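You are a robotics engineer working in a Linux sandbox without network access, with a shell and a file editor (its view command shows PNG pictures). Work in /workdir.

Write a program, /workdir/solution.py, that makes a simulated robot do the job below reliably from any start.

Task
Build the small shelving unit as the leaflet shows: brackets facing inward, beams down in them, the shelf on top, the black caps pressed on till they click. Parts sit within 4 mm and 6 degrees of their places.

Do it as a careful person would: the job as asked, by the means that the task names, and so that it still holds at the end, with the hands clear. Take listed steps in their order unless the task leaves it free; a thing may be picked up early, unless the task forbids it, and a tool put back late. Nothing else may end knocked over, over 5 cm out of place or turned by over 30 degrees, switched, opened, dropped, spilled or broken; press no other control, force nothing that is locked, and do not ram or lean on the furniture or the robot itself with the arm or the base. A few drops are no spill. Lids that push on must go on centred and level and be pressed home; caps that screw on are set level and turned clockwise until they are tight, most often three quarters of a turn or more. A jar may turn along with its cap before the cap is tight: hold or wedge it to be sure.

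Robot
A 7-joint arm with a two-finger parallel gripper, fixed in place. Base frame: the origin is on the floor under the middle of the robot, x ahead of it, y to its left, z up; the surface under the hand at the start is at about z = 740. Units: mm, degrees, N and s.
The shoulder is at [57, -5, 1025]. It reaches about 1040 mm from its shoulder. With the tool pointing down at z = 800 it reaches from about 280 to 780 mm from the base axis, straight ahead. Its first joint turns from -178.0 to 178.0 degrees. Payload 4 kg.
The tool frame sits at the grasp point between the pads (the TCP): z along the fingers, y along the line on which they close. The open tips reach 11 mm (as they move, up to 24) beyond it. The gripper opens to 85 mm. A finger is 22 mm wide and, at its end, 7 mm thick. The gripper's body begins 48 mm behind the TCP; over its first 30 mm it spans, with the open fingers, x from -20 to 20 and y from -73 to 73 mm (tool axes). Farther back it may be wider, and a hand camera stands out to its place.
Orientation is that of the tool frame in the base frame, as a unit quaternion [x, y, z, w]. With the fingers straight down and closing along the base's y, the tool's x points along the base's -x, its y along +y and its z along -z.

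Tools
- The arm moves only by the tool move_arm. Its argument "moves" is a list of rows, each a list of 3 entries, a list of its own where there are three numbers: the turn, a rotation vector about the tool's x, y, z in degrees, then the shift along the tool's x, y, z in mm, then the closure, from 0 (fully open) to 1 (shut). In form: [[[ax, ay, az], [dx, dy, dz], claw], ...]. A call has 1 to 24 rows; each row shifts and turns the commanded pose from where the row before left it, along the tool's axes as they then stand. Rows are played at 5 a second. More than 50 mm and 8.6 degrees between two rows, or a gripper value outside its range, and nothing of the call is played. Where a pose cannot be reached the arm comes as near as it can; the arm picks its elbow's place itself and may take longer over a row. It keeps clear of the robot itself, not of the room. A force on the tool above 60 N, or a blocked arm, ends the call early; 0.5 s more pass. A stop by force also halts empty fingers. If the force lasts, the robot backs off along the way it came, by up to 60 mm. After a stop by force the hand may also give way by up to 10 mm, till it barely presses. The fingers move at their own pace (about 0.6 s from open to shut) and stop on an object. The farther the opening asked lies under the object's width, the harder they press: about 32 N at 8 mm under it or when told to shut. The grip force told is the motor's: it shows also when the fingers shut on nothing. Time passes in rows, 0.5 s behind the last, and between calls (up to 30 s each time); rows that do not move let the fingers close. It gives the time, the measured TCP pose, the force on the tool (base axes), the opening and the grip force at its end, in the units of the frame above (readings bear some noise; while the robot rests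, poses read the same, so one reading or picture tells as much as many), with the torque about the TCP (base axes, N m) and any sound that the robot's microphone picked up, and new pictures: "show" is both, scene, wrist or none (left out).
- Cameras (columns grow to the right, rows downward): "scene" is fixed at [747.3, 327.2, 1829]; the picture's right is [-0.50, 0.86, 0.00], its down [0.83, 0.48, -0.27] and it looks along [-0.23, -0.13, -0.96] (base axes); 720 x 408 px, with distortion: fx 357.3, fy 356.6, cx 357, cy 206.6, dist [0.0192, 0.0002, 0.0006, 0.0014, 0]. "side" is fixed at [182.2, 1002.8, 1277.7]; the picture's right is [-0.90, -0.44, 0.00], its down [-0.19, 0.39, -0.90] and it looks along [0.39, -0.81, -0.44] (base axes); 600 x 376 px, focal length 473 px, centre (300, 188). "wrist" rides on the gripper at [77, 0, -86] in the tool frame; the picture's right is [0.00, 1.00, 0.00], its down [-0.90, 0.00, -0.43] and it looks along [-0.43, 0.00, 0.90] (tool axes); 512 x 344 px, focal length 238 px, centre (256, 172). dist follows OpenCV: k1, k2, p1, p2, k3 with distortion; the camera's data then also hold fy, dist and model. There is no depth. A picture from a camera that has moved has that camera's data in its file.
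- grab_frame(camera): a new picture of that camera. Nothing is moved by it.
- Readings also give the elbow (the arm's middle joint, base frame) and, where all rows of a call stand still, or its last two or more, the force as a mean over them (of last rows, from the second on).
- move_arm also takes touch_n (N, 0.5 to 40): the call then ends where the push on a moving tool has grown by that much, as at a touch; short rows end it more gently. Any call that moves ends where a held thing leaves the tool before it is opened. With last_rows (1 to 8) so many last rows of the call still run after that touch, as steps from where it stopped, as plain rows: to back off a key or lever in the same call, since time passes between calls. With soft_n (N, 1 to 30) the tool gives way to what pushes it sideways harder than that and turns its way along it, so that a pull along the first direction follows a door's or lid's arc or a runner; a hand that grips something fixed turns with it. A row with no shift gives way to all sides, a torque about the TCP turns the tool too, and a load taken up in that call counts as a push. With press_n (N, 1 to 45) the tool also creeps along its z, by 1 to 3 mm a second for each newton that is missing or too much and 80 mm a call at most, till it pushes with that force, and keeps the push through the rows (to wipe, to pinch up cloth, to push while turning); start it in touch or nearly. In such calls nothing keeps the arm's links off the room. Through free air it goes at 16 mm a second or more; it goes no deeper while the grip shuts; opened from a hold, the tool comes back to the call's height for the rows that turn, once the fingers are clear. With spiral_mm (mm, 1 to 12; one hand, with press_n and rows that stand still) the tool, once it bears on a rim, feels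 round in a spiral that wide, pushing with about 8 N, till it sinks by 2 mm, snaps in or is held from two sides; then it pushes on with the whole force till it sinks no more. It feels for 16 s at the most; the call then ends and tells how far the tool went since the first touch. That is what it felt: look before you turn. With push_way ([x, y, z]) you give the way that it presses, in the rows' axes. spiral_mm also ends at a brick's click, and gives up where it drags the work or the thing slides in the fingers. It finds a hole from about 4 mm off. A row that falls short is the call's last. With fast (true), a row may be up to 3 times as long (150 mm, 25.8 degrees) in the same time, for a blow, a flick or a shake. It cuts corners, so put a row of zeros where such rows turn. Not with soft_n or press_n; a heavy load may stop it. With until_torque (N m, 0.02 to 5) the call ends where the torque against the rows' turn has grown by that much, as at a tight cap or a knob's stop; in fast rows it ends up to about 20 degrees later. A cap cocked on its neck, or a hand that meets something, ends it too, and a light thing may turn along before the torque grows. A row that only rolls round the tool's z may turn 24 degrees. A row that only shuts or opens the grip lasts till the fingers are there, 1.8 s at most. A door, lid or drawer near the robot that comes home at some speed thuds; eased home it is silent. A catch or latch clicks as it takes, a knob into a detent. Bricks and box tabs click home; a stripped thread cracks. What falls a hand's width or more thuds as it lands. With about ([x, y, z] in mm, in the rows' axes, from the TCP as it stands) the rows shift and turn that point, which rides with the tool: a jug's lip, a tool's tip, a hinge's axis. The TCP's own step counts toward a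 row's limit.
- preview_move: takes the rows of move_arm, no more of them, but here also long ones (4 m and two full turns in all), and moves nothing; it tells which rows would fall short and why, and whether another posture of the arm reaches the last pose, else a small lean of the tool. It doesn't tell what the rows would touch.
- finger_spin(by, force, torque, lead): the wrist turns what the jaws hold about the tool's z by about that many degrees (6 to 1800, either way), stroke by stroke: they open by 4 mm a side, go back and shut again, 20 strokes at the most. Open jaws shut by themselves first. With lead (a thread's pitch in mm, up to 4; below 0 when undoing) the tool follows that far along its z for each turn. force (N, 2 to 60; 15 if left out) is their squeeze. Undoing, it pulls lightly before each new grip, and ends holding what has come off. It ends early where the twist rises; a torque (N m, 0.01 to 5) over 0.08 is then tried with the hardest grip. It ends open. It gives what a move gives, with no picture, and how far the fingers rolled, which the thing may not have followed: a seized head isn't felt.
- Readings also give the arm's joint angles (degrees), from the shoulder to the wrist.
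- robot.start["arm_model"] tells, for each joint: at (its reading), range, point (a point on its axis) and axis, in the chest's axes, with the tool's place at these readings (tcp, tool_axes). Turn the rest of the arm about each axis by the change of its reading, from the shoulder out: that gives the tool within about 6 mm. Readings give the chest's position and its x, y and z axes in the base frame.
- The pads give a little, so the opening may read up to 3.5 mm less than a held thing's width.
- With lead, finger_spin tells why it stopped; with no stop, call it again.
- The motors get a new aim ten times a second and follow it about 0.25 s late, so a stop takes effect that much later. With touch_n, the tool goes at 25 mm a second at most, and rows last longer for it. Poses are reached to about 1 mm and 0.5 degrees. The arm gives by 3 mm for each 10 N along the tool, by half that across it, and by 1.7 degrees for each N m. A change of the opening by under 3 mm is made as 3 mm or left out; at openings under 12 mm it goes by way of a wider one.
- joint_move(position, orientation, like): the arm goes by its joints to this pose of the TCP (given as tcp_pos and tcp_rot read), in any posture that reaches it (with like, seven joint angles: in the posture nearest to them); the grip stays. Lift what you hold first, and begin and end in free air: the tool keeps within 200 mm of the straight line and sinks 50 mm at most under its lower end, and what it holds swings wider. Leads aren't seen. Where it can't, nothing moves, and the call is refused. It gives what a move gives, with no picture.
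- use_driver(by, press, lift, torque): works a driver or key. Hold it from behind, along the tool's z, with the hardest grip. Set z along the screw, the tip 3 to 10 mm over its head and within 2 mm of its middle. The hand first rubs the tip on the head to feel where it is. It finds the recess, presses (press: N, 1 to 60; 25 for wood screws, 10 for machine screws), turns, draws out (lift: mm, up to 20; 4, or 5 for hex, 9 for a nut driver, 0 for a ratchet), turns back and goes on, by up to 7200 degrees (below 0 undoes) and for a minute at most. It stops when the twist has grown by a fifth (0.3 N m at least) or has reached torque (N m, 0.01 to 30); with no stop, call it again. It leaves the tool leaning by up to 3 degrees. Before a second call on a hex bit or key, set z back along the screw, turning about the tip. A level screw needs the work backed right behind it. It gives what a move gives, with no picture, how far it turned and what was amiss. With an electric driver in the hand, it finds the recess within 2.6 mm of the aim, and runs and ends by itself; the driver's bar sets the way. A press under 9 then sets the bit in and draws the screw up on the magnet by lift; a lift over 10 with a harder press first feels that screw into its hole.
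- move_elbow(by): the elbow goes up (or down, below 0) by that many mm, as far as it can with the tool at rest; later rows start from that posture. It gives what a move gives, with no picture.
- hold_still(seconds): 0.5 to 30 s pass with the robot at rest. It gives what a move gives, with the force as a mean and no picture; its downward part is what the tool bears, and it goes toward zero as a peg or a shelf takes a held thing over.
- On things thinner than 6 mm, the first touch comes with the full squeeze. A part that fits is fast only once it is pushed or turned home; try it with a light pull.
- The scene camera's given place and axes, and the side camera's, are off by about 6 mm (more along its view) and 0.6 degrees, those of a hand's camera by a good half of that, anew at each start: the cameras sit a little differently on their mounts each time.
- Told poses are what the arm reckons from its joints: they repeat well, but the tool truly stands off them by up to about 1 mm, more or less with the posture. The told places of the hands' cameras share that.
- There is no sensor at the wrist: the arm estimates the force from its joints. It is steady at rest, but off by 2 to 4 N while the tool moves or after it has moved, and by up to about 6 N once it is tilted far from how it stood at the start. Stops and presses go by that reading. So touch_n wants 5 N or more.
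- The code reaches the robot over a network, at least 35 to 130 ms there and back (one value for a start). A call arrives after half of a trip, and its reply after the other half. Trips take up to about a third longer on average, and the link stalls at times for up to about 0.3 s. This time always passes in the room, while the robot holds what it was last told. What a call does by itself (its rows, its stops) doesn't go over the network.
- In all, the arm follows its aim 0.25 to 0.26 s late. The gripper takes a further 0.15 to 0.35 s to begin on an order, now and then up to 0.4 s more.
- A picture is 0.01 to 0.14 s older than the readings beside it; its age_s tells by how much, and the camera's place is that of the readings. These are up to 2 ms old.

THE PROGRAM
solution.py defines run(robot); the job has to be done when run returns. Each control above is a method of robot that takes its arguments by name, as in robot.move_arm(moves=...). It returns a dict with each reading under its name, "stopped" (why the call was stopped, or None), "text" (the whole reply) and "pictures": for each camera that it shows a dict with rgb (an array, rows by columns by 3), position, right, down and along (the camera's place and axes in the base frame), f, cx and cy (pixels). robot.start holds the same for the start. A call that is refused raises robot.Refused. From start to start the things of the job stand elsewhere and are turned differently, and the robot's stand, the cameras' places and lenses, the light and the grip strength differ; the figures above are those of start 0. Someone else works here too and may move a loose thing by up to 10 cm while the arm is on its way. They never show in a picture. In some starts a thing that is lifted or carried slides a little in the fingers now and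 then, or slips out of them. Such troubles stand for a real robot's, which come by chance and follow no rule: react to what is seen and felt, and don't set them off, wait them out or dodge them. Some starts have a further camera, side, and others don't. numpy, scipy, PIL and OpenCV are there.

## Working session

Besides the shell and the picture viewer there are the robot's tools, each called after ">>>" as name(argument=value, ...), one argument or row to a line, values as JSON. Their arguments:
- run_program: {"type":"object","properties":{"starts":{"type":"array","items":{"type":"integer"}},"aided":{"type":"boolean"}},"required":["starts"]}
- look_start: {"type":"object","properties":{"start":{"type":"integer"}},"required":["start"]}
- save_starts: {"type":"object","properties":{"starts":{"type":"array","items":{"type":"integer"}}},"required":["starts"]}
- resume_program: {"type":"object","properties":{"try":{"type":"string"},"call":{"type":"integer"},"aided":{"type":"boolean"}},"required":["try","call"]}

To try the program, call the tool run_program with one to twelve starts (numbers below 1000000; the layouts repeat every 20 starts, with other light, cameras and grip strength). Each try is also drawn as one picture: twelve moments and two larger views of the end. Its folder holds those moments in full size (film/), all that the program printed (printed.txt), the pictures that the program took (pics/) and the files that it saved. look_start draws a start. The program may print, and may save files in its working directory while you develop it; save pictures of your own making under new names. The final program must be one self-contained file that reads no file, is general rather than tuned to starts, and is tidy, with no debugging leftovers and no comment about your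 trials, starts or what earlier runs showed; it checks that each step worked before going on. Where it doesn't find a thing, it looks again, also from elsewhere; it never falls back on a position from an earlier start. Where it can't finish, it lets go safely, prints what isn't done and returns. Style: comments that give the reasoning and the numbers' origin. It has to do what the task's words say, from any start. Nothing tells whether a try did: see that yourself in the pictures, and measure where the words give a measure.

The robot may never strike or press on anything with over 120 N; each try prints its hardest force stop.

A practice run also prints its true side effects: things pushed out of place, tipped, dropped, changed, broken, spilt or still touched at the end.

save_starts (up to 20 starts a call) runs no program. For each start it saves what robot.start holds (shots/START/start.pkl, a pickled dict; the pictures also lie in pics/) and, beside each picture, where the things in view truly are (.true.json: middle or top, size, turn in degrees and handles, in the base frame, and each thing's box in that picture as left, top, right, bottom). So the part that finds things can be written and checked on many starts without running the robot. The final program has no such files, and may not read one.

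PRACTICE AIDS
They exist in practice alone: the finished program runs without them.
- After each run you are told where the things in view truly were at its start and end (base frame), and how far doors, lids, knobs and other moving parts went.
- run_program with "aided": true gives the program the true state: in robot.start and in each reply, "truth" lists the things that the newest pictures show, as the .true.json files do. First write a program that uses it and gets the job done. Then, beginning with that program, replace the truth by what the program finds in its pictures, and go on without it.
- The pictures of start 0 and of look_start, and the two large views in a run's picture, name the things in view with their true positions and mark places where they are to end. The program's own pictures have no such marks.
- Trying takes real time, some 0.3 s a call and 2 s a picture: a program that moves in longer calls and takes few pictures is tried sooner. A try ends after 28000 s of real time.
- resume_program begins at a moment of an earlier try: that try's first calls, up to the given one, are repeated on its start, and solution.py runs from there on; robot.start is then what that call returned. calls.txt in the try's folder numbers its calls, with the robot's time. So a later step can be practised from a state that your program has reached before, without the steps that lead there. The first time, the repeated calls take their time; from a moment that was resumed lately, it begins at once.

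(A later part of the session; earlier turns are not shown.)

```bash
cd /workdir; ls; ls src dev; wc -l src/*; cat src/10_geometry.py src/20_arm.py
```

```text
dev
pics
runs
shots
solution.py
src
start0
v
dev:
build.py
collect.py
exp1.py
iktest.py
lib.py
lib0.py
m1.py
m2.py
m3.py
meas.py
mont.py
rect.py
t1.py
t10.py
t11.py
t12.py
t13.py
t2.py
t3.py
t4.py
t5.py
t6.py
t7.py
t8.py
t9.py
x3.pkl
x4.pkl
x5.pkl

src:
10_geometry.py
20_arm.py
30_sight.py
40_pilot.py
50_search.py
60_plan.py
  261 src/10_geometry.py
  214 src/20_arm.py
  287 src/30_sight.py
  132 src/40_pilot.py
  158 src/50_search.py
  212 src/60_plan.py
 1264 total
"""Builds the small shelving unit: posts, long beams, short beams, shelf, caps (the leaflet's order).

Every part is modelled as a few boxes.  Its pose is found by fitting the model's edges to pictures of
the wrist camera, which is first calibrated on the unit's base.  A planner picks a grip that is free of
collisions and within reach both where the part lies and where it belongs; if there is none, the part
is turned over in steps and set down in between.  Parts go in under force guard and are checked by eye
afterwards.  Whatever has moved, slid or fallen is looked for anew.

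Units are mm, degrees and N.  A pose is a 4 x 4 matrix in the robot's base frame.
"""
import collections
import functools
import itertools
import math

import cv2
import numpy as np
from scipy import ndimage
from scipy.spatial.transform import Rotation

X, Y, Z = np.eye(3)


class Trouble(Exception):
    """A step did not work out; the caller looks again and tries anew."""


# ---------------------------------------------------------------- poses

def pose(place=(0, 0, 0), axes=np.eye(3)):
    result = np.eye(4)
    result[:3, :3], result[:3, 3] = axes, place
    return result


def spin(vector):
    """Rotation matrix of a rotation vector in degrees."""
    return cv2.Rodrigues(np.radians(np.asarray(vector, float)))[0]


def spin_vector(axes):
    return Rotation.from_matrix(axes).as_rotvec(degrees=True)


def turned(vector, place=(0, 0, 0)):
    return pose(place, spin(vector))


def inverse(frame):
    return pose(-frame[:3, :3].T @ frame[:3, 3], frame[:3, :3].T)


def apply(frame, points):
    """Points given in a frame (or in each of a stack of frames), in the frame's parent."""
    points = np.asarray(points, float)
    shift = frame[..., :3, 3] if points.ndim == 1 else frame[..., None, :3, 3]
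    return points @ np.swapaxes(frame[..., :3, :3], -1, -2) + shift


def shifted(frame, by):
    return pose(by) @ frame


def twist(step):
    """The small motion [shift, rotation vector] as a pose."""
    return turned(step[3:], step[:3])


def difference(start, end):
    """The motion from one pose to another as [shift, rotation vector], in the first one's axes."""
    step = inverse(start) @ end
    return np.r_[step[:3, 3], spin_vector(step[:3, :3])]


def apart(first, second):
    """Distance and angle between two poses."""
    step = difference(first, second)
    return np.linalg.norm(step[:3]), np.linalg.norm(step[3:])


def unit(vectors):
    return vectors / np.maximum(np.linalg.norm(vectors, axis=-1, keepdims=True), 1e-9)


def lean(direction):
    """Angle between a unit vector and straight up."""
    return np.degrees(np.arccos(np.clip(direction[..., 2], -1, 1)))


def heading(direction):
    return math.degrees(math.atan2(direction[1], direction[0]))


def wrapped(angle):
    return (angle + 180) % 360 - 180


def tool_axes(yaw, tilt=0):
    """Fingers down with the camera's side toward yaw; a tilt above 0 leans the fingertips to that side."""
    return spin(yaw * Z) @ np.diag([1., -1, -1]) @ spin(tilt * Y)


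# ---------------------------------------------------------------- the kit

def block(x, y, half_x, half_y, bottom, top):
    return [[x - half_x, y - half_y, bottom], [x + half_x, y + half_y, top]]


def tube(x, y, outer, inner, bottom, top):
    """The four walls of a square tube."""
    middle, half = (outer + inner) / 2, (outer - inner) / 2
    return [wall for side in (-middle, middle) for wall in (block(x + side, y, half, outer, bottom, top),
                                                            block(x, y + side, outer, half, bottom, top))]


def corners(box):
    return np.array(list(itertools.product(*np.transpose(box))))


class Shape:
    """A union of boxes, with points every `spacing` mm along its convex edges.
    The edges are chamfered by `bevel` mm, those of thin boxes by a fifth of their thickness."""

    def __init__(self, boxes, spacing, bevel=1.2):
        self.boxes = np.array(boxes, float)
        self.corners = np.concatenate([corners(box) for box in self.boxes])
        samples, bevels = [], []
        for box, (i, j, k) in itertools.product(self.boxes, [(0, 1, 2), (1, 2, 0), (2, 0, 1)]):
            count = int((box[1, i] - box[0, i]) / spacing)
            for side_j, side_k, n in itertools.product((0, 1), (0, 1), range(count)):
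                point = np.zeros(3)
                point[[i, j, k]] = np.interp(n + .5, [0, count], box[:, i]), box[side_j, j], box[side_k, k]
                samples.append([point, np.eye(3)[i], np.eye(3)[j] * (2 * side_j - 1), np.eye(3)[k] * (2 * side_k - 1)])
                bevels.append(min(bevel, min(box[1] - box[0]) / 5))
        samples = np.array(samples)
        # Where boxes join there is no edge: around a true one, three of the four quarters are empty.
        convex = np.ones(len(samples), bool)
        for a, b in ((.1, .1), (.1, -.1), (-.1, .1)):
            probes = (samples[:, 0] + a * samples[:, 2] + b * samples[:, 3])[:, None]
            convex &= ~((probes > self.boxes[:, 0]) & (probes < self.boxes[:, 1])).all(2).any(1)
        self.points, self.tangents, self.normals = samples[convex, 0], samples[convex, 1], samples[convex, 2:]
        self.bevels = np.array(bevels)[convex]

    def skin(self):
        """Points for testing contact: those on the edges, and a grid of 10 mm over the boxes."""
        grids = [itertools.product(*(np.linspace(low, high, 2 + int((high - low) / 10)) for low, high in box.T))
                 for box in self.boxes]
        return np.r_[self.points, list(itertools.chain(*grids))]


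class Solids:
    """The boxes of several things, placed in the room."""

    def __init__(self, things):
        rows = [(thing.pose[:3, :3], apply(thing.pose, box.mean(0)), (box[1] - box[0]) / 2, thing)
                for thing in things for box in thing.shape.boxes]
        self.axes, self.middles, self.halves = (np.array([row[n] for row in rows]) for n in range(3))
        self.owners = [row[3] for row in rows]

    def _near(self, low, high):
        reach = np.einsum('nij,nj->ni', np.abs(self.axes), self.halves)
        return np.flatnonzero(((self.middles + reach > low) & (self.middles - reach < high)).all(1))

    def clearance(self, centres, radii, enough=30.):
        """Least gap between the boxes and a set of balls (or each of a stack of sets), up to `enough`."""
        gaps = np.full(centres.shape[:-1], enough)
        flat = centres.reshape(-1, 3)
        spread = np.max(radii) + enough
        for n in self._near(flat.min(0) - spread, flat.max(0) + spread):
            outside = np.abs((centres - self.middles[n]) @ self.axes[n]) - self.halves[n]
            beyond = np.maximum(outside, 0)
            distance = np.sqrt(np.einsum('...i,...i', beyond, beyond))
            gaps = np.minimum(gaps, np.where(distance > 0, distance, -1.) - radii)
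        return gaps.min(-1)

    def contacts(self, points, within):
        """The points that are in a box or within that far of one: (their numbers, ways out, depths)."""
        found = [(np.zeros(0, int), np.zeros((0, 3)), np.zeros(0))]
        for n in self._near(points.min(0) - within, points.max(0) + within):
            local = (points - self.middles[n]) @ self.axes[n]
            outside = np.abs(local) - self.halves[n]
            near = np.flatnonzero(np.sort(outside)[:, 1:].clip(0) @ [1e3, 1] < within)
            axis = outside[near].argmax(1)
            found.append((near, self.axes[n].T[axis] * np.sign(local[near, axis])[:, None], -outside[near, axis]))
        return [np.concatenate(column) for column in zip(*found)]

    def entry(self, n, origin, rays, shrink=0.):
        """Multiples of the rays at which they enter box n; infinite where they miss it."""
        start, local = (origin - self.middles[n]) @ self.axes[n], rays @ self.axes[n]
        local = np.where(np.abs(local) < 1e-9, 1e-9, local)
        half = np.sign(local) * (self.halves[n] - shrink)
        first, last = ((-half - start) / local).max(-1), ((half - start) / local).min(-1)
        return np.where((first < last) & (first > 0), first, np.inf)

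    def fall(self, points):
        """How far these points can sink together before one of them lands on a box."""
        near = self._near(points.min(0) - 1000 * Z, points.max(0))
        return min([np.inf] + [self.entry(n, points, -Z).min() for n in near])

    def hide(self, eye, points):
        """Which of the points lie behind a box.  The boxes shrink a little, so as not to hide their own edges."""
        hidden = np.zeros(len(points), bool)
        if len(points):
            for n in self._near(np.minimum(points.min(0), eye), np.maximum(points.max(0), eye)):
                hidden |= self.entry(n, eye, points - eye, shrink=.4) < 1
        return hidden


class Thing:
    """Something in the room.  Its tint is the colour class by which it is told from its surroundings."""

    def __init__(self, name, shape, at, tint=None):
        self.name, self.shape, self.pose, self.tint = name, shape, at, tint

    def at(self, other_pose):
        return Thing(self.name, self.shape, other_pose, self.tint)


# The kit's dimensions, as measured in close-ups.  The base and the board have their origin in the middle
# of the face where they meet, x pointing away from the robot and y to its left.
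TABLE_HEIGHT = 740.
BOARD_THICKNESS, PLATE_THICKNESS, SOCKET_TOP = 9., 8., 34.
SOCKET_X, SOCKET_Y = 62., 110.
POST_LENGTH, POST_WIDTH = 160., 18.
BRACKET_FLOOR = 104.  # over the post's foot
BEAM_WIDTH, BEAM_HEIGHT = 12., 22.
CAP_WIDTH, CAP_HEIGHT = 25., 16.
CORNERS = [(1, 1), (-1, 1), (1, -1), (-1, -1)]
HOLDERS = [(95., -190. - 56 * n) for n in range(4)]

BASE = Shape([block(0, 0, 78, 126, 0, PLATE_THICKNESS)]
             + [wall for x, y in CORNERS
                for wall in tube(x * SOCKET_X, y * SOCKET_Y, 13.3, 10.3, PLATE_THICKNESS, SOCKET_TOP)], 3, .7)
BOARD = Shape([block(0, 0, 140, 400, -BOARD_THICKNESS, 0)], 8, .7)
# What is fixed on the board, all of it black: post holders, rails for the shelf, clips for the beams.
FIXTURES = Shape([wall for x, y in HOLDERS for wall in tube(x, y, 13.6, 9.6, 0, 14)]
                 + [block(50, 270 + side * 60, 55, 6, 0, 14) for side in (-1, 1)]
                 + [block(x + side * 9.4, -275 + end * reach, 2.1, 7, 0, 6)
                    for x, reach in ((25, 60.3), (-21.6, 60.3), (-68, 31.5), (-114.4, 31.5))
                    for side in (-1, 1) for end in (-1, 1)], 4)
# The table ends 85 mm before the board and 180 mm to its left.
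TABLE = Shape([block(170, -35, 395, 615, -40, -BOARD_THICKNESS)], 200)
# Room that the hand stays out of: the wall to the right, and the leaflet, which stands behind the
# board's left half and leans back by a little over half its height.
KEEP_OUT = Shape([block(0, -740, 900, 100, -100, 900)]
                 + [block(457 + .55 * z, 290, 300, 280, z - 10, z + 20) for z in range(0, 270, 30)], 200)

# A post has its origin in its middle, z up, and its brackets (a floor and two cheeks) toward x and y.
_BRACKET = [[[9, -9, 20], [20, 9, 24]], [[9, 7.2, 24], [20, 9, 40]], [[9, -9, 24], [20, -7.2, 40]]]
POST = Shape([block(0, 0, 9, 9, -80, 80)] + _BRACKET + [np.array(box)[:, [1, 0, 2]] for box in _BRACKET], 2.5)
# Beams lie along their x and stand on a narrow face.
LONG_BEAM = Shape([block(0, 0, 100.5, 6, -11, 11)], 2.5, 1.5)
SHORT_BEAM = Shape([block(0, 0, 52.5, 6, -11, 11)], 2, 1.5)
# The shelf's origin is in the middle of its plate's underside; it has a fin on top and two lips below.
SHELF = Shape([block(0, 0, 71, 100, 0, 3), block(0, 0, 49.5, 3, 3, 31)]
              + [block(side * 70, 0, 1, 100, -5, 0) for side in (-1, 1)], 4)
# A cap is open toward its -z.
CAP = Shape([block(0, 0, 12.5, 12.5, -8, 8)], 1.5, 1.4)


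# ---------------------------------------------------------------- the hand's shape

FULL_OPENING = 85.
CAMERA_PLACE = np.array([77., 0, -86])


def tip_reach(width):
    """How far the fingertips stand beyond the TCP: they swing on 57 mm links, from 11 mm (open) to 24."""
    return 24 - 53 * (1 - math.sqrt(1 - ((width / 2 - 5) / 57) ** 2))


def hand_balls(width):
    """Balls that fill the hand at this opening, in the tool frame: (centres, radii)."""
    tip, inner = tip_reach(width), width / 2
    finger = [(x, inner + 3.5, tip - back, 3.5) for x in (-7.5, -2.5, 2.5, 7.5) for back in (3.5, 9, 16, 24, 33)]
    finger += [(x, inner + y, tip - .3, .3) for x in (-10.7, 10.7) for y in (.3, 6.7)]
    finger += [(0, inner + 8, tip - back, 6) for back in (22, 32)]
    finger += [(x, inner + y, tip - 49, 12) for x in (-7, 7) for y in (13, 23)]
    finger += [(x, (inner + 84) / 2, (tip - 127) / 2, 13) for x in (-4, 4)]
    finger += [(0, 22, -72, 23), (0, 47, -74, 21)]
    body = [(0, 0, -72, 24), (0, 0, -100, 40), (0, 0, -130, 42)] + [(0, 0, z, 50) for z in range(-170, -340, -40)]
    cameras = [(82, 0, -97, 30), (50, 0, -115, 22), (55, -20, -175, 32), (55, 20, -175, 32)]
    balls = np.array(finger + [(x, -y, z, r) for x, y, z, r in finger] + body + cameras, float)
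    return balls[:, :3], balls[:, 3]


def hand_hulls(width):
    """Point sets in the tool frame whose outlines cover the hand in the wrist camera's picture."""
    tip, inner = tip_reach(width), width / 2
    pad = corners([[-11, inner, tip - 38], [11, inner + 7.5, tip]])
    rib = corners([[-8, inner + 4, tip - 40], [8, inner + 15, tip - 12]])
    knuckle = corners([[-20, inner + 1, tip - 56], [20, inner + 18, tip - 36]])
    joint = corners([[-15, inner + 12, tip - 58], [15, inner + 34, tip - 41]])
    finger = [pad, rib, np.r_[rib[:2] * [-1, 1, 1], rib[6:], joint],
              np.r_[knuckle, corners([[-20, 6, -80], [20, 20, -70]])],
              np.r_[joint, corners([[-15, 40, -85], [15, 70, -58]])]]
    return finger + [hull * [1, -1, 1] for hull in finger] + [corners([[-20, -40, -80], [20, 40, -47]])]


# ---------------------------------------------------------------- the arm

class Kinematics:
    """The arm as a ball shoulder, an elbow and a ball wrist.  That is true to about 2 degrees a joint,
    which is enough to tell beforehand whether a pose or a path is within reach."""

    AXES = (Z, Y, -Z, Y, -Z, Y, -Z)
    # The elbow stays clear of stretched, where forces read badly; the upper arm hardly leans back, as
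    # the scene camera's pole stands behind the robot.
    OWN_LIMITS = {1: (-30, 126), 3: (8, 145)}

    def __init__(self, start):
        model = start['arm_model']
        points = np.array(model['point']) + start['chest position']
        tcp = np.array(model['tcp']) + start['chest position']
        self.shoulder = np.r_[points[0, :2], points[1, 2]]
        self.upper, self.fore, self.hand = np.linalg.norm(np.diff([*points[1::2], tcp], axis=0), axis=1)
        self.limits = np.array([self.OWN_LIMITS.get(n, limits) for n, limits in enumerate(model['range'])], float)

    def forward(self, joints):
        """The tool's pose and the Jacobian (mm and radians) at these joint angles."""
        axes, place, lines = np.eye(3), self.shoulder, []
        for axis, angle, link in zip(self.AXES, joints, (0, self.upper, 0, self.fore, 0, self.hand, 0)):
            lines.append((place, axes @ axis))
            axes = axes @ spin(axis * angle)
            place = place + axes[:, 2] * link
        points, directions = np.swapaxes(lines, 0, 1)
        return pose(place, axes * [-1, -1, 1]), np.c_[np.cross(directions, place - points), directions].T

    def wrist(self, tools):
        return tools[..., :3, 3] - self.hand * tools[..., :3, 2] - self.shoulder

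    def postures(self, tools, swivel):
        """Joint angles for a stack of tool poses, with the elbow swung by `swivel` from its highest place."""
        wrist = self.wrist(tools)
        span = np.linalg.norm(wrist, axis=1, keepdims=True)
        along = wrist / span
        side = unit(np.cross(Z, along))
        out = math.cos(math.radians(swivel)) * np.cross(along, side) + math.sin(math.radians(swivel)) * side
        cosine = np.clip((span ** 2 + self.upper ** 2 - self.fore ** 2) / (2 * span * self.upper), -1, 1)
        upper = cosine * along + np.sqrt(1 - cosine ** 2) * out
        fore = unit(wrist - self.upper * upper)
        hinge = np.cross(out, along)
        shoulder_axis = unit(np.cross(Z, upper))
        shoulder_axis *= np.sign((shoulder_axis * side).sum(1, keepdims=True))
        wrist_axis = unit(np.cross(fore, tools[:, :3, 2]))

        def angle(first, second, about):
            return np.degrees(np.arctan2((np.cross(first, second) * about).sum(-1), (first * second).sum(-1)))

        return np.stack([angle(Y, shoulder_axis, Z), angle(Z, upper, shoulder_axis),
                         angle(shoulder_axis, hinge, -upper), angle(upper, fore, hinge),
                         angle(hinge, wrist_axis, -fore), angle(fore, tools[:, :3, 2], wrist_axis),
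                         angle(wrist_axis, -tools[:, :3, 1], -tools[:, :3, 2])], axis=1)

    def margin(self, joints):
        """Degrees left to the nearest limit.  The wrist must not straighten either: it would flip there."""
        left = np.minimum(joints - self.limits[:, 0], self.limits[:, 1] - joints).min(-1)
        return np.minimum(left, joints[..., 5] - 8)

    def ease(self, tools):
        """The margin at each of these poses with the elbow at its best, less a little for swinging it."""
        return np.max([self.margin(self.postures(tools, swivel)) - abs(swivel) / 12
                       for swivel in (0, -20, 20, -40, 40)], axis=0)

    def track(self, joints, path):
        """Follows a path with the least joint motion, as the robot does: (last joint angles, least margin)."""
        joints, least = np.array(joints, float), np.inf
        for target in path:
            for _ in range(2):
                now, jacobian = self.forward(joints)
                error = np.r_[target[:3, 3] - now[:3, 3], np.radians(spin_vector(target[:3, :3] @ now[:3, :3].T))]
                joints += np.degrees(jacobian.T @ np.linalg.solve(jacobian @ jacobian.T + 1e-4 * np.eye(6), error))
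            least = min(least, self.margin(joints))
            if least < 0:
                break
        return joints, least

    def within_reach(self, tool, nearest=275., farthest=712.):
        """The pose moved level toward or away from the shoulder, till the wrist is that far from it."""
        wrist = self.wrist(tool)
        span = np.clip(np.linalg.norm(wrist), nearest, farthest)
        level = math.sqrt(max(span ** 2 - wrist[2] ** 2, 1))
        return shifted(tool, np.r_[unit(wrist[:2]) * level - wrist[:2], 0])


def line(start, end, step=45., turn=8.):
    """Poses on the straight way from start (left out) to end, at most `step` mm and `turn` degrees apart."""
    motion = difference(start, end)
    count = max(1, math.ceil(np.linalg.norm(motion[:3]) / step), math.ceil(np.linalg.norm(motion[3:]) / turn))
    return [start @ twist(motion * n / count) for n in range(1, count + 1)]


class Arm:
    """The robot's controls in terms of poses.  Rows are relative to the commanded pose, so that is kept as `aim`."""

    def __init__(self, robot):
        self.robot, self.reading = robot, robot.start
        self.aim, self.clicks = self.pose, 0
        self.closure = float(np.clip(1 - self.width / FULL_OPENING, 0, 1))

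    @property
    def pose(self):
        return pose(self.reading['tcp_pos'], Rotation.from_quat(self.reading['tcp_rot']).as_matrix())

    @property
    def joints(self):
        return np.array(self.reading['joint angles'])

    @property
    def width(self):
        return self.reading['gripper_width']

    @property
    def force(self):
        return np.array(self.reading['wrist_force'])

    def _play(self, steps, **options):
        rows = [[step[3:].tolist(), step[:3].tolist(), self.closure] for step in steps]
        self.reading = self.robot.move_arm(moves=rows, **options)
        self.clicks += any(sound in str(self.reading.get('heard')) for sound in ('snap', 'click'))
        if self.reading['stopped']:
            self.aim = self.pose
        return self.reading['stopped']

    def follow(self, path, touch=None, pressing=False):
        """Moves through the poses and tells whether a touch of that many N ended the move.
        Any other stop is trouble, and so is falling short, unless the tool is meant to press on something."""
        path = [step for start, end in zip([self.aim] + path, path) for step in line(start, end, 49, 8.4)]
        for first in range(0, len(path), 24):
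            part = path[first:first + 24]
            steps = [difference(start, end) for start, end in zip([self.aim] + part, part)]
            self.aim = part[-1]
            stopped = self._play(steps, **({'touch_n': touch} if touch else {}))
            if stopped and touch and 'as much as was asked' in stopped:
                return True
            if stopped:
                raise Trouble(stopped.split(';')[0])
            distance, angle = apart(self.aim, self.pose)
            if not (pressing or touch) and (distance > 6 or angle > 3):
                self.aim = self.pose
                raise Trouble('the arm fell short')
        return False

    def move(self, *goals, step=45., **options):
        return self.follow([at for start, end in zip((self.aim,) + goals, goals) for at in line(start, end, step)],
                           **options)

    def swing(self, goal, joints):
        """Goes to a pose by the joints, which sets the posture and makes the commanded pose known exactly."""
        try:
            self.reading = self.robot.joint_move(position=goal[:3, 3].tolist(), like=joints.tolist(),
                                                 orientation=Rotation.from_matrix(goal[:3, :3]).as_quat().tolist())
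        except self.robot.Refused as refusal:
            raise Trouble(f'joint move refused: {refusal}') from None
        self.aim = goal
        if self.reading['stopped'] or apart(goal, self.pose)[0] > 6:
            self.aim = self.pose
            raise Trouble('joint move stopped')

    def rest(self, rows=2):
        stopped = self._play([np.zeros(6)] * rows)
        if stopped:
            raise Trouble(stopped.split(';')[0])

    def set_opening(self, width):
        """Lets the fingers go to this opening during the next move."""
        self.closure = float(np.clip(1 - width / FULL_OPENING, 0, 1))

    def fingers(self, width):
        """Drives the fingers to this opening (0 is the hardest grip) and waits for them."""
        self.set_opening(width)
        self.rest(3)
```

```bash
cd /workdir; cat src/30_sight.py src/40_pilot.py
```

```text
# ---------------------------------------------------------------- pictures

def camera_pose(picture):
    axes = np.array([picture['right'], picture['down'], picture['along']]).T
    return pose(picture['position'], Rotation.from_matrix(axes).as_matrix())


def sample(image, places):
    """The image's values at an array of (column, row) places with two leading dimensions."""
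    places = np.ascontiguousarray(places, np.float32)
    return cv2.remap(image, places, None, cv2.INTER_LINEAR, borderMode=cv2.BORDER_REPLICATE)


def ramp(values, low, high):
    return np.clip((values - low) / (high - low), 0, 1).astype(np.float32)


class Camera:
    """The wrist camera.  Its told mount is off by some mm; `error` holds that, once it is calibrated."""

    def __init__(self, picture, tool):
        self.told_mount = inverse(tool) @ camera_pose(picture)
        self.error = np.eye(4)
        self.wood, self.gains = np.zeros(3, np.float32), np.ones(3, np.float32)  # set by balance_colours
        self.focal = picture['f']
        self.centre = np.array([picture['cx'], picture['cy']]) - .5
        self.size = np.array(picture['rgb'].shape[1::-1])
        columns, rows = np.meshgrid(*(np.arange(n) for n in self.size))
        self.rays = self.ray(np.stack([columns, rows], -1))

    @property
    def mount(self):
        return self.told_mount @ self.error

    def ray(self, pixels):
        flat = (np.asarray(pixels) - self.centre) / self.focal
        return np.concatenate([flat, np.ones_like(flat[..., :1])], -1)

    def project(self, points):
        """Pixels of points in the camera's frame; those behind the camera land far outside the picture."""
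        return points[..., :2] / np.maximum(points[..., 2:], 1) * self.focal + self.centre

    def open_sight(self, width):
        """Mask of the pixels that the hand leaves free at this opening."""
        covered = np.ones(self.size[::-1], np.uint8)
        covered[1:-1, 1:-1] = 0
        for hull in hand_hulls(width):
            pixels = self.project(apply(inverse(self.mount), hull))
            cv2.fillConvexPoly(covered, cv2.convexHull(np.round(pixels).astype(np.int32)), 1)
        return cv2.dilate(covered, np.ones((5, 5), np.uint8)) == 0

    def free(self, sight, pixels):
        pixels = np.clip(np.round(pixels), 0, self.size - 1).astype(int)
        return sight[pixels[..., 1], pixels[..., 0]]


class View:
    """A picture of the wrist camera."""

    def __init__(self, camera, picture, width):
        self.camera, self.width, self.rgb = camera, width, picture['rgb']
        # The camera's axes are told with one more digit than the tool's, so the tool's pose is taken from them.
        self.tool = camera_pose(picture) @ inverse(camera.told_mount)
        self.smooth = cv2.GaussianBlur(self.rgb.astype(np.float32), (0, 0), .7)
        self.slopes = [cv2.Sobel(self.smooth, cv2.CV_32F, dx, 1 - dx, scale=1 / 8) for dx in (1, 0)]
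        # Most of a picture is plain, so its median slope is the grain; an edge has to stand out from that.
        self.faint = 2 + 3 * np.median(np.linalg.norm(self.slopes[0], axis=2))
        self.sight = camera.open_sight(width)

    @property
    def eye(self):
        return self.tool @ self.camera.mount

    def pixels(self, points):
        return self.camera.project(apply(inverse(self.eye), points))

    def colours(self):
        """Logarithms of red over green, of blue over green and of the brightness, measured from the board's."""
        red, green, blue = cv2.split(np.log(self.smooth + 4))
        return (cv2.merge([red - green, blue - green, (red + green + blue) / 3]) - self.camera.wood) * self.camera.gains

    def tints(self):
        """How much each pixel looks like each kind of part, from 0 to 1.  The limits lie between the values
        measured for (redness, blueness, brightness): long beam (.45, -.3, -.2), short beam (-.5, .8, -.4),
        cap (-.2, .3, -.9), shelf and base (-.28, .36, .3), post (-.18, .28, any), table (-.23, .27, .05)."""
        colours = self.colours()
        redness, blueness, brightness = cv2.split(colours)
        orange, blue = ramp(redness, .08, .25), ramp(blueness - redness, .72, .95)
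        black = ramp(.6 * np.clip(blueness, 0, .3) - brightness, .35, .8) * (1 - orange) * (1 - blue)
        steel = ramp(blueness - redness, .52, .59) * (1 - blue) * (1 - black)
        # A post is as grey as the table, but it is narrow: it differs from the median of 50 px around it.
        levels = np.clip(colours * [200, 200, 60] + 128, 0, 255).astype(np.uint8)
        oddness = np.linalg.norm(levels - cv2.medianBlur(levels, 51).astype(np.float32), axis=2)
        grey = ramp(oddness, 7, 16) * ramp(blueness - redness, .2, .33) * (1 - ramp(blueness - redness, .55, .65))
        grey = cv2.morphologyEx(grey, cv2.MORPH_OPEN, np.ones((4, 4)))  # mere outlines are narrower still
        return {'orange': orange, 'blue': blue, 'black': black, 'steel': steel, 'grey': grey}

    def render(self, solids):
        """For each pixel, the depth of the nearest box and its number (-1 where there is none)."""
        eye = self.eye
        depth, owner = np.full(self.sight.shape, np.inf, np.float32), np.full(self.sight.shape, -1)
        for n, (axes, middle, half) in enumerate(zip(solids.axes, solids.middles, solids.halves)):
            pixels = self.pixels(middle + corners([-half, half]) @ axes.T)
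            low, high = (np.clip(end, 0, self.camera.size).astype(int) for end in (pixels.min(0), pixels.max(0) + 2))
            window = np.s_[low[1]:high[1], low[0]:high[0]]
            entry = solids.entry(n, eye[:3, 3], self.camera.rays[window] @ eye[:3, :3].T)
            owner[window][entry < depth[window]] = n
            depth[window] = np.minimum(depth[window], entry)
        return depth, owner


def balance_colours(base, views):
    """Takes the camera's colour cast, its saturation and the strength of the light from the wood around the
    base and from the base's plate, which is made to read .62 in blueness less redness."""
    def colour(xs, ys):
        points = apply(base.pose, [(x, y, 0) for x in xs for y in ys])
        return np.median(np.concatenate([sample(view.colours(), view.pixels(points)[None])[0] for view in views]), 0)

    wood, plate = colour((-110, -95, 95, 110), range(-140, 141, 20)), colour((-40, 0, 40), range(-80, 81, 20))
    gain = .62 / max((plate - wood) @ [-1, 1, 0], .3)
    views[0].camera.wood, views[0].camera.gains = wood, np.float32([gain, gain, 1])


def find_board(pictures, middle=(500, 50), span=800, cell=5):
    """The board's rough pose and how well it matched: it is the warm-coloured oblong around the cold base."""
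    grid = np.arange(-span, span + 1., cell)
    points = np.stack(np.broadcast_arrays(grid[:, None] + middle[0], grid + middle[1], TABLE_HEIGHT + 9), -1)
    total, count = np.zeros(points.shape[:2]), np.zeros(points.shape[:2])
    for picture in pictures:
        local = apply(inverse(camera_pose(picture)), points.reshape(-1, 3)).reshape(points.shape)
        flat = local[..., :2] / np.maximum(local[..., 2:], 1)
        radial = 1 + picture.get('dist', [0])[0] * (flat ** 2).sum(-1, keepdims=True)
        pixels = flat * radial * picture['f'] + [picture['cx'] - .5, picture['cy'] - .5]
        colour = np.log(sample(picture['rgb'], pixels) + 20.)
        seen = ((pixels > 0) & (pixels < picture['rgb'].shape[1::-1])).all(-1) & (np.abs(flat) < 1.5).all(-1)
        if seen.any():
            warmth = colour[..., 0] - colour[..., 2]
            total += seen * np.clip(warmth - np.percentile(warmth[seen], 30), 0, .5)
            count += seen
    warmth = (total / np.maximum(count, 1)).astype(np.float32)
    half = 470 // cell
    offsets = np.stack(np.meshgrid(*[np.arange(-half, half + 1.) * cell] * 2, indexing='ij'), -1)
    best = (-1, None)
    for yaw in np.arange(-45, 45.1, 1.5):
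        x, y = np.moveaxis(offsets @ spin(yaw * Z)[:2, :2], -1, 0)
        wood = (abs(x) < 140) & (abs(y) < 400) & ~((abs(x) < 78) & (abs(y) < 126))
        cold = (abs(x) < 180) & (abs(y) < 440) & ~wood
        wood &= ~((x > -25) & (x < 125) & (y > 165) & (y < 375))  # the shelf's rack may be full or empty
        pattern = (wood / wood.sum() - cold / cold.sum()).astype(np.float32)
        _, match, _, (j, i) = cv2.minMaxLoc(cv2.filter2D(warmth, -1, pattern, borderType=cv2.BORDER_CONSTANT))
        best = max(best, (match, turned(yaw * Z, points[i, j])), key=lambda entry: entry[0])
    return best[1], best[0]


# ---------------------------------------------------------------- fitting edges

class Edges:
    """The edges of a thing that a view should show, each with the likeliest edge found near it in the picture."""

    def __init__(self, view, thing, reach, others=None):
        shape, eye, camera = thing.shape, view.eye, view.camera
        to_camera = inverse(eye) @ thing.pose
        heights = np.einsum('nkj,nj->nk', shape.normals, inverse(to_camera)[:3, 3] - shape.points)
        facing = heights > 0
        # Of a chamfer's two edges, the outline is the one on the face that is seen more edge-on.
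        blend = np.where(facing.all(1, keepdims=True), .5, abs(heights) > abs(heights[:, ::-1]))
        local = apply(to_camera, shape.points - np.einsum('nk,nkj->nj', blend * shape.bevels[:, None], shape.normals))
        pixels = camera.project(local)
        shown = np.flatnonzero(facing.any(1) & (local[:, 2] > 30) & camera.free(view.sight, pixels))
        for solids in (Solids([thing]) if len(shape.boxes) > 1 else None, others):
            if solids:
                shown = shown[~solids.hide(eye[:3, 3], apply(thing.pose, shape.points[shown]))]
        self.count = len(shown)
        self.points, self.local, pixels = shape.points[shown], local[shown], pixels[shown]
        self.outline = ~facing[shown].all(1)
        along = camera.project(self.local + shape.tangents[shown] @ to_camera[:3, :3].T) - pixels
        outward = camera.project(self.local + shape.normals[shown].sum(1) @ to_camera[:3, :3].T) - pixels
        across = unit(along)[:, ::-1] * [1, -1]
        across *= np.where((across * outward).sum(1, keepdims=True) < 0, -1, 1)
        # How far each edge moves across itself in the picture, in pixels, for a mm in the camera's frame.
        self.pull = np.c_[across, -(across * self.local[:, :2]).sum(1) / self.local[:, 2]] \
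            * camera.focal / self.local[:, 2:]
        own_pull = self.pull @ to_camera[:3, :3]
        self.jacobian = np.c_[own_pull, np.radians(np.cross(self.points, own_pull))]
        # Edges seen nearly end-on crowd their points together; inner edges are often too faint to see.
        self.worth = np.minimum(1, np.linalg.norm(along, axis=1) * self.local[:, 2] / camera.focal) \
            * np.where(self.outline, 1, .4)
        self.offset, self.strength = self._search(view, thing.tint, pixels, across, reach)

    def _search(self, view, tint, pixels, across, reach):
        if not self.count:
            return np.zeros(0), np.zeros(0)
        steps = np.arange(-math.ceil(reach) - 1., math.ceil(reach) + 2)
        places = pixels[:, None] + across[:, None] * steps[:, None]
        right, down = (sample(slope, places) for slope in view.slopes)
        a, b = across[:, None, :1], across[:, None, 1:]
        slope = np.linalg.norm(right * a + down * b, axis=2)
        clean = np.maximum(slope - .7 * np.linalg.norm(right * b - down * a, axis=2), 0)
        strength = clean ** 2 / (clean ** 2 + view.faint ** 2)
        if tint in ('orange', 'blue', 'black'):  # on the outline, the thing's colour or its shaded side has to end
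            inside, outside = (np.maximum(sample(view.tints[tint], at), .6 * sample(view.tints['black'], at))
                               for at in (places - 2.5 * across[:, None], places + 2.5 * across[:, None]))
            strength *= np.where(self.outline[:, None], ramp(inside - outside, -.05, .5), inside * outside)
        peak = (slope[:, 1:-1] > slope[:, :-2]) & (slope[:, 1:-1] >= slope[:, 2:])
        strength = strength[:, 1:-1] * peak * view.camera.free(view.sight, places[:, 1:-1])
        best = np.argmax(strength * slope[:, 1:-1] ** .5 * np.exp(-(steps[1:-1] / reach) ** 2), axis=1)
        rows = np.arange(self.count)
        before, at, after = (slope[rows, best + n] for n in range(3))
        between = np.clip((before - after) / np.minimum(2 * (before - 2 * at + after), -1e-6), -.5, .5)
        return steps[best + 1] + between, strength[rows, best]

    def weights(self, residuals, reach):
        """Weights for least squares.  Neighbouring points err alike, so each counts as if it erred by 1.5 px."""
        return self.worth * self.strength / (1 + (residuals / max(.7, reach / 3)) ** 2) ** 2 / 1.5 ** 2

    def support(self):
        """(Worth of the edge points that the picture bears out, worth of all)."""
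        return (self.worth * self.strength * np.exp(-.5 * (self.offset / 1.2) ** 2)).sum(), self.worth.sum()


def trust(sigmas, frame=np.eye(4)):
    """Information matrix of a prior whose sigmas (mm, degrees) hold in `frame`, given in the thing's own frame."""
    axes, place = frame[:3, :3].T, frame[:3, 3]
    carry = np.block([[axes, np.radians(axes @ np.cross(np.eye(3), place).T)], [np.zeros((3, 3)), axes]])
    return carry.T @ np.diag(1 / np.square(sigmas)) @ carry


LOOSE = trust([20, 20, 20, 30, 30, 30])
FINE, WIDE = (4, 2.5, 2), (9, 6, 4, 2.5, 2)  # reaches of the edge search in pixels, round by round


def support(thing, views, others=None):
    """The share of a thing's edges that the views bear out; 0 if they show hardly any."""
    found, total = np.sum([Edges(view, thing, 2, others).support() for view in views], axis=0)
    return found / max(total, 15)


def fit(thing, views, others=None, prior=LOOSE, reaches=WIDE, resting=False):
    """The thing moved so that its edges lie on those in the views, and their support there.
    A resting thing is kept out of the others: the shadow at its foot would draw it into the ground."""
    fitted = thing
    for reach in reaches:
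        found = [Edges(view, fitted, reach, others) for view in views]
        gone, step = difference(thing.pose, fitted.pose), np.zeros(6)
        lifts, depths = np.zeros((0, 6)), np.zeros(0)
        if resting:
            numbers, ways, depths = others.contacts(apply(fitted.pose, thing.shape.skin), 4.)
            ways = ways @ fitted.pose[:3, :3]
            lifts = np.c_[ways, np.radians(np.cross(thing.shape.skin[numbers], ways))]
        for _ in range(4):
            sunk = depths > lifts @ step - .05
            matrix = prior + 10 * lifts[sunk].T @ lifts[sunk]
            vector = -prior @ gone + 10 * lifts[sunk].T @ depths[sunk]
            for edges in found:
                weighted = edges.jacobian.T * edges.weights(edges.offset - edges.jacobian @ step, reach)
                matrix += weighted @ edges.jacobian
                vector += weighted @ edges.offset
            step = np.linalg.solve(matrix, vector)
        fitted = fitted.at(fitted.pose @ twist(step))
    return fitted, support(fitted, views, others)


def calibrate(base, views, others):
    """Fits the base's pose and the error of the camera's mount together, from views of the base all round."""
    camera = views[0].camera
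    level = turned(heading(base.pose[:3, 0]) * Z, np.r_[base.pose[:2, 3], TABLE_HEIGHT + BOARD_THICKNESS])
    # The base lies level on a table of about the told height; the mount is true to some 4 mm (more along
    # the view) and 0.4 degrees.
    prior = np.diag(1 / np.square([30, 30, .4, .03, .03, 10, 4, 4, 8, .4, .4, .4]))
    for reach in (9, 7, 5, 4, 3, 2, 2):
        found = [Edges(view, base, reach, others) for view in views]
        gone, step = np.r_[difference(level, base.pose), difference(np.eye(4), camera.error)], np.zeros(12)
        for _ in range(4):
            matrix, vector = prior.copy(), -prior @ gone
            for edges in found:
                jacobian = np.c_[edges.jacobian, -edges.pull, -np.radians(np.cross(edges.local, edges.pull))]
                weighted = jacobian.T * edges.weights(edges.offset - jacobian @ step, reach)
                matrix += weighted @ jacobian
                vector += weighted @ edges.offset
            step = np.linalg.solve(matrix, vector)
        base, camera.error = base.at(base.pose @ twist(step[:6])), camera.error @ twist(step[6:])
    for view in views:
        view.sight = camera.open_sight(view.width)
    return base, support(base, views, others)


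# ---------------------------------------------------------------- the bench and the ways over it

class Bench:
    """What is known to be on the table."""

    def __init__(self, board_pose):
        self.base, self.board = Thing('base', BASE, board_pose, 'steel'), Thing('board', BOARD, board_pose)
        self.table, self.keep_out = Thing('table', TABLE, board_pose), Thing('wall', KEEP_OUT, board_pose)
        self.loose = []  # parts that lie about
        self.built = {}  # parts that are in, by their place

    def furniture(self):
        return [self.table, self.board, Thing('fixtures', FIXTURES, self.board.pose, 'black'), self.base]

    def things(self, *without):
        return [thing for thing in self.furniture() + list(self.built.values()) + self.loose if thing not in without]

    def solids(self, *without):
        return Solids(self.things(*without))

    def obstacles(self, *without):
        return Solids(self.things(*without) + [self.keep_out])


class NoWay(Trouble):
    """No way to a pose was found, and the arm has not moved."""


def dense(path):
    """A path as a stack of poses, close enough together for nothing to slip through between them."""
    return np.array(path[:1] + [step for start, end in zip(path, path[1:]) for step in line(start, end, 12, 4)])


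class Pilot:
    """Takes the hand, with what it holds, from one pose in free air to another, and to viewpoints."""

    BERTH = 18.  # kept from all things on the way: room for errors of some mm and for a part that slides
    SWING_BERTH = 60.  # a move by the joints may sink 50 mm under the way that is expected

    def __init__(self, robot, bench):
        self.robot, self.bench = robot, bench
        self.arm, self.kinematics = Arm(robot), Kinematics(robot.start)
        self.camera = Camera(robot.start['pictures']['wrist'], self.arm.pose)
        self.held = None  # the part in the hand, with its pose in the tool frame

    def clearance(self, tools, obstacles, enough=BERTH):
        centres, radii = hand_balls(max(self.arm.width, FULL_OPENING * (1 - self.arm.closure)))
        if self.held:
            points = apply(self.held.pose, np.r_[self.held.shape.corners, self.held.shape.skin[::5]])
            centres, radii = np.r_[centres, points], np.r_[radii, np.zeros(len(points))]
        return obstacles.clearance(apply(tools, centres), radii, enough)

    def _rise(self, tool, height):
        """The way up to a height; where reach runs out, it bends toward the robot."""
        lifts = np.linspace(0, height - tool[2, 3], 1 + max(0, math.ceil((height - tool[2, 3]) / 40)))
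        return [tool] + [self.kinematics.within_reach(shifted(tool, lift * Z)) for lift in lifts[1:]]

    def _best_posture(self, path):
        """(Least joint margin along a path, joint angles at its start), for the best place of the elbow."""
        options = []
        for swivel in (0, -20, 20, -40, 40):
            joints = self.kinematics.postures(path[0][None], swivel)[0]
            options.append((min(self.kinematics.track(joints, path)[1], 20) - abs(swivel) / 12, joints))
        return max(options, key=lambda option: option[0])

    def go(self, goal, then=()):
        """Goes to the goal by the lowest free way, arriving in a posture that allows the poses that follow."""
        arm, obstacles, start = self.arm, self.bench.obstacles(), self.arm.aim
        onward = [step for first, second in zip([goal, *then], then) for step in line(first, second)]
        berth = self.clearance(np.array([start, goal]), obstacles).min() - 2
        # The present posture is kept if it is nearly as good as the best one.
        wanted = np.clip(self._best_posture([goal] + onward)[0] - 3, 0, 10)
        wanted = min(wanted, self.kinematics.margin(arm.joints) - 1)
        heights = [0] + list(np.arange(max(start[2, 3], goal[2, 3]), TABLE_HEIGHT + 480, 30))
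        ways = [(self._rise(start, height), self._rise(goal, height)[::-1]) for height in heights]
        ways = [(up, down) for up, down in ways
                if min(self.clearance(dense(part), obstacles).min() for part in (up, down)) > berth]
        for up, down in ways:
            if self.clearance(dense([up[-1], down[0]]), obstacles).min() > berth:
                path = up[1:] + line(up[-1], down[0]) + down[1:]
                last, margin = self.kinematics.track(arm.joints, path + onward)
                if margin > wanted and abs(last[2]) < 50:  # the elbow drifts aside on straight ways; it is to stay up
                    arm.follow(path)
                    return
                break
        for up, down in ways:
            first, (margin, last) = self.kinematics.track(arm.joints, up)[0], self._best_posture(down + onward)
            swept = np.array([self.kinematics.forward(joints)[0] for joints in np.linspace(first, last, 30)])
            if margin > -1 and self.clearance(swept, obstacles, self.SWING_BERTH).min() >= self.SWING_BERTH:
                arm.follow(up[1:])
                arm.swing(down[0], last)
                arm.follow(down[1:])
                return
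        raise NoWay('no free way')

    def picture(self):
        self.arm.rest()  # the picture is older than its pose, so the arm must have settled
        return View(self.camera, self.robot.grab_frame(camera='wrist')['pictures']['wrist'], self.arm.width)

    def look(self, points, distance, earlier=(), without=(), floor=0., yaws=range(-150, 151, 30), facing=Z):
        """A picture of these points from about that far and from the side they are `facing`, where most of them
        show and no earlier view stood.  The hand stays over `floor`; `without` holds the things looked at."""
        camera, middle = self.camera, points.mean(0)
        # The middle goes where the picture is free of the fingers: 37 px over its centre.
        sight_line = camera.mount[:3, :3] @ unit(camera.ray(camera.centre - [0, 37]))
        options = list(itertools.product(yaws, (-15, 0, 15, 30, 45), (1, 1.25, 1.6, 2)))
        axes = np.array([tool_axes(heading(middle) + yaw, tilt) for yaw, tilt, _ in options])
        scales, directions = np.array(options)[:, 2], axes @ sight_line
        eyes = middle - directions * distance * scales[:, None]
        tools = np.array([pose(eye - turn @ camera.mount[:3, 3], turn) for eye, turn in zip(eyes, axes)])
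        usable = (self.kinematics.ease(tools) > 8) & (tools[:, 2, 3] > floor) \
            & (self.clearance(tools, self.bench.obstacles(), 30.) >= 30)
        novelty = .05 + ramp(-directions @ facing, .2, .75)
        for view in earlier:  # views 35 degrees apart tell depth well enough
            angles = np.degrees(np.arccos(np.clip(directions @ unit(middle - view.eye[:3, 3]), -1, 1)))
            novelty *= .15 + .85 * ramp(angles, 0, 35)
        solids, sight, scores = self.bench.solids(*without), camera.open_sight(self.arm.width), np.zeros(len(tools))
        for n in np.flatnonzero(usable):
            shown = camera.free(sight, camera.project(apply(inverse(tools[n] @ camera.mount), points)))
            shown &= ~solids.hide(eyes[n], points)
            way, turn = apart(self.arm.aim, tools[n])
            scores[n] = shown.mean() * novelty[n] / scales[n] / (1 + way / 3000 + turn / 900)
        for n in np.argsort(-scores)[:6]:
            if scores[n] > 0:
                try:
                    self.go(tools[n])
                    return self.picture()
                except NoWay:
                    pass
        raise Trouble('no viewpoint')
```

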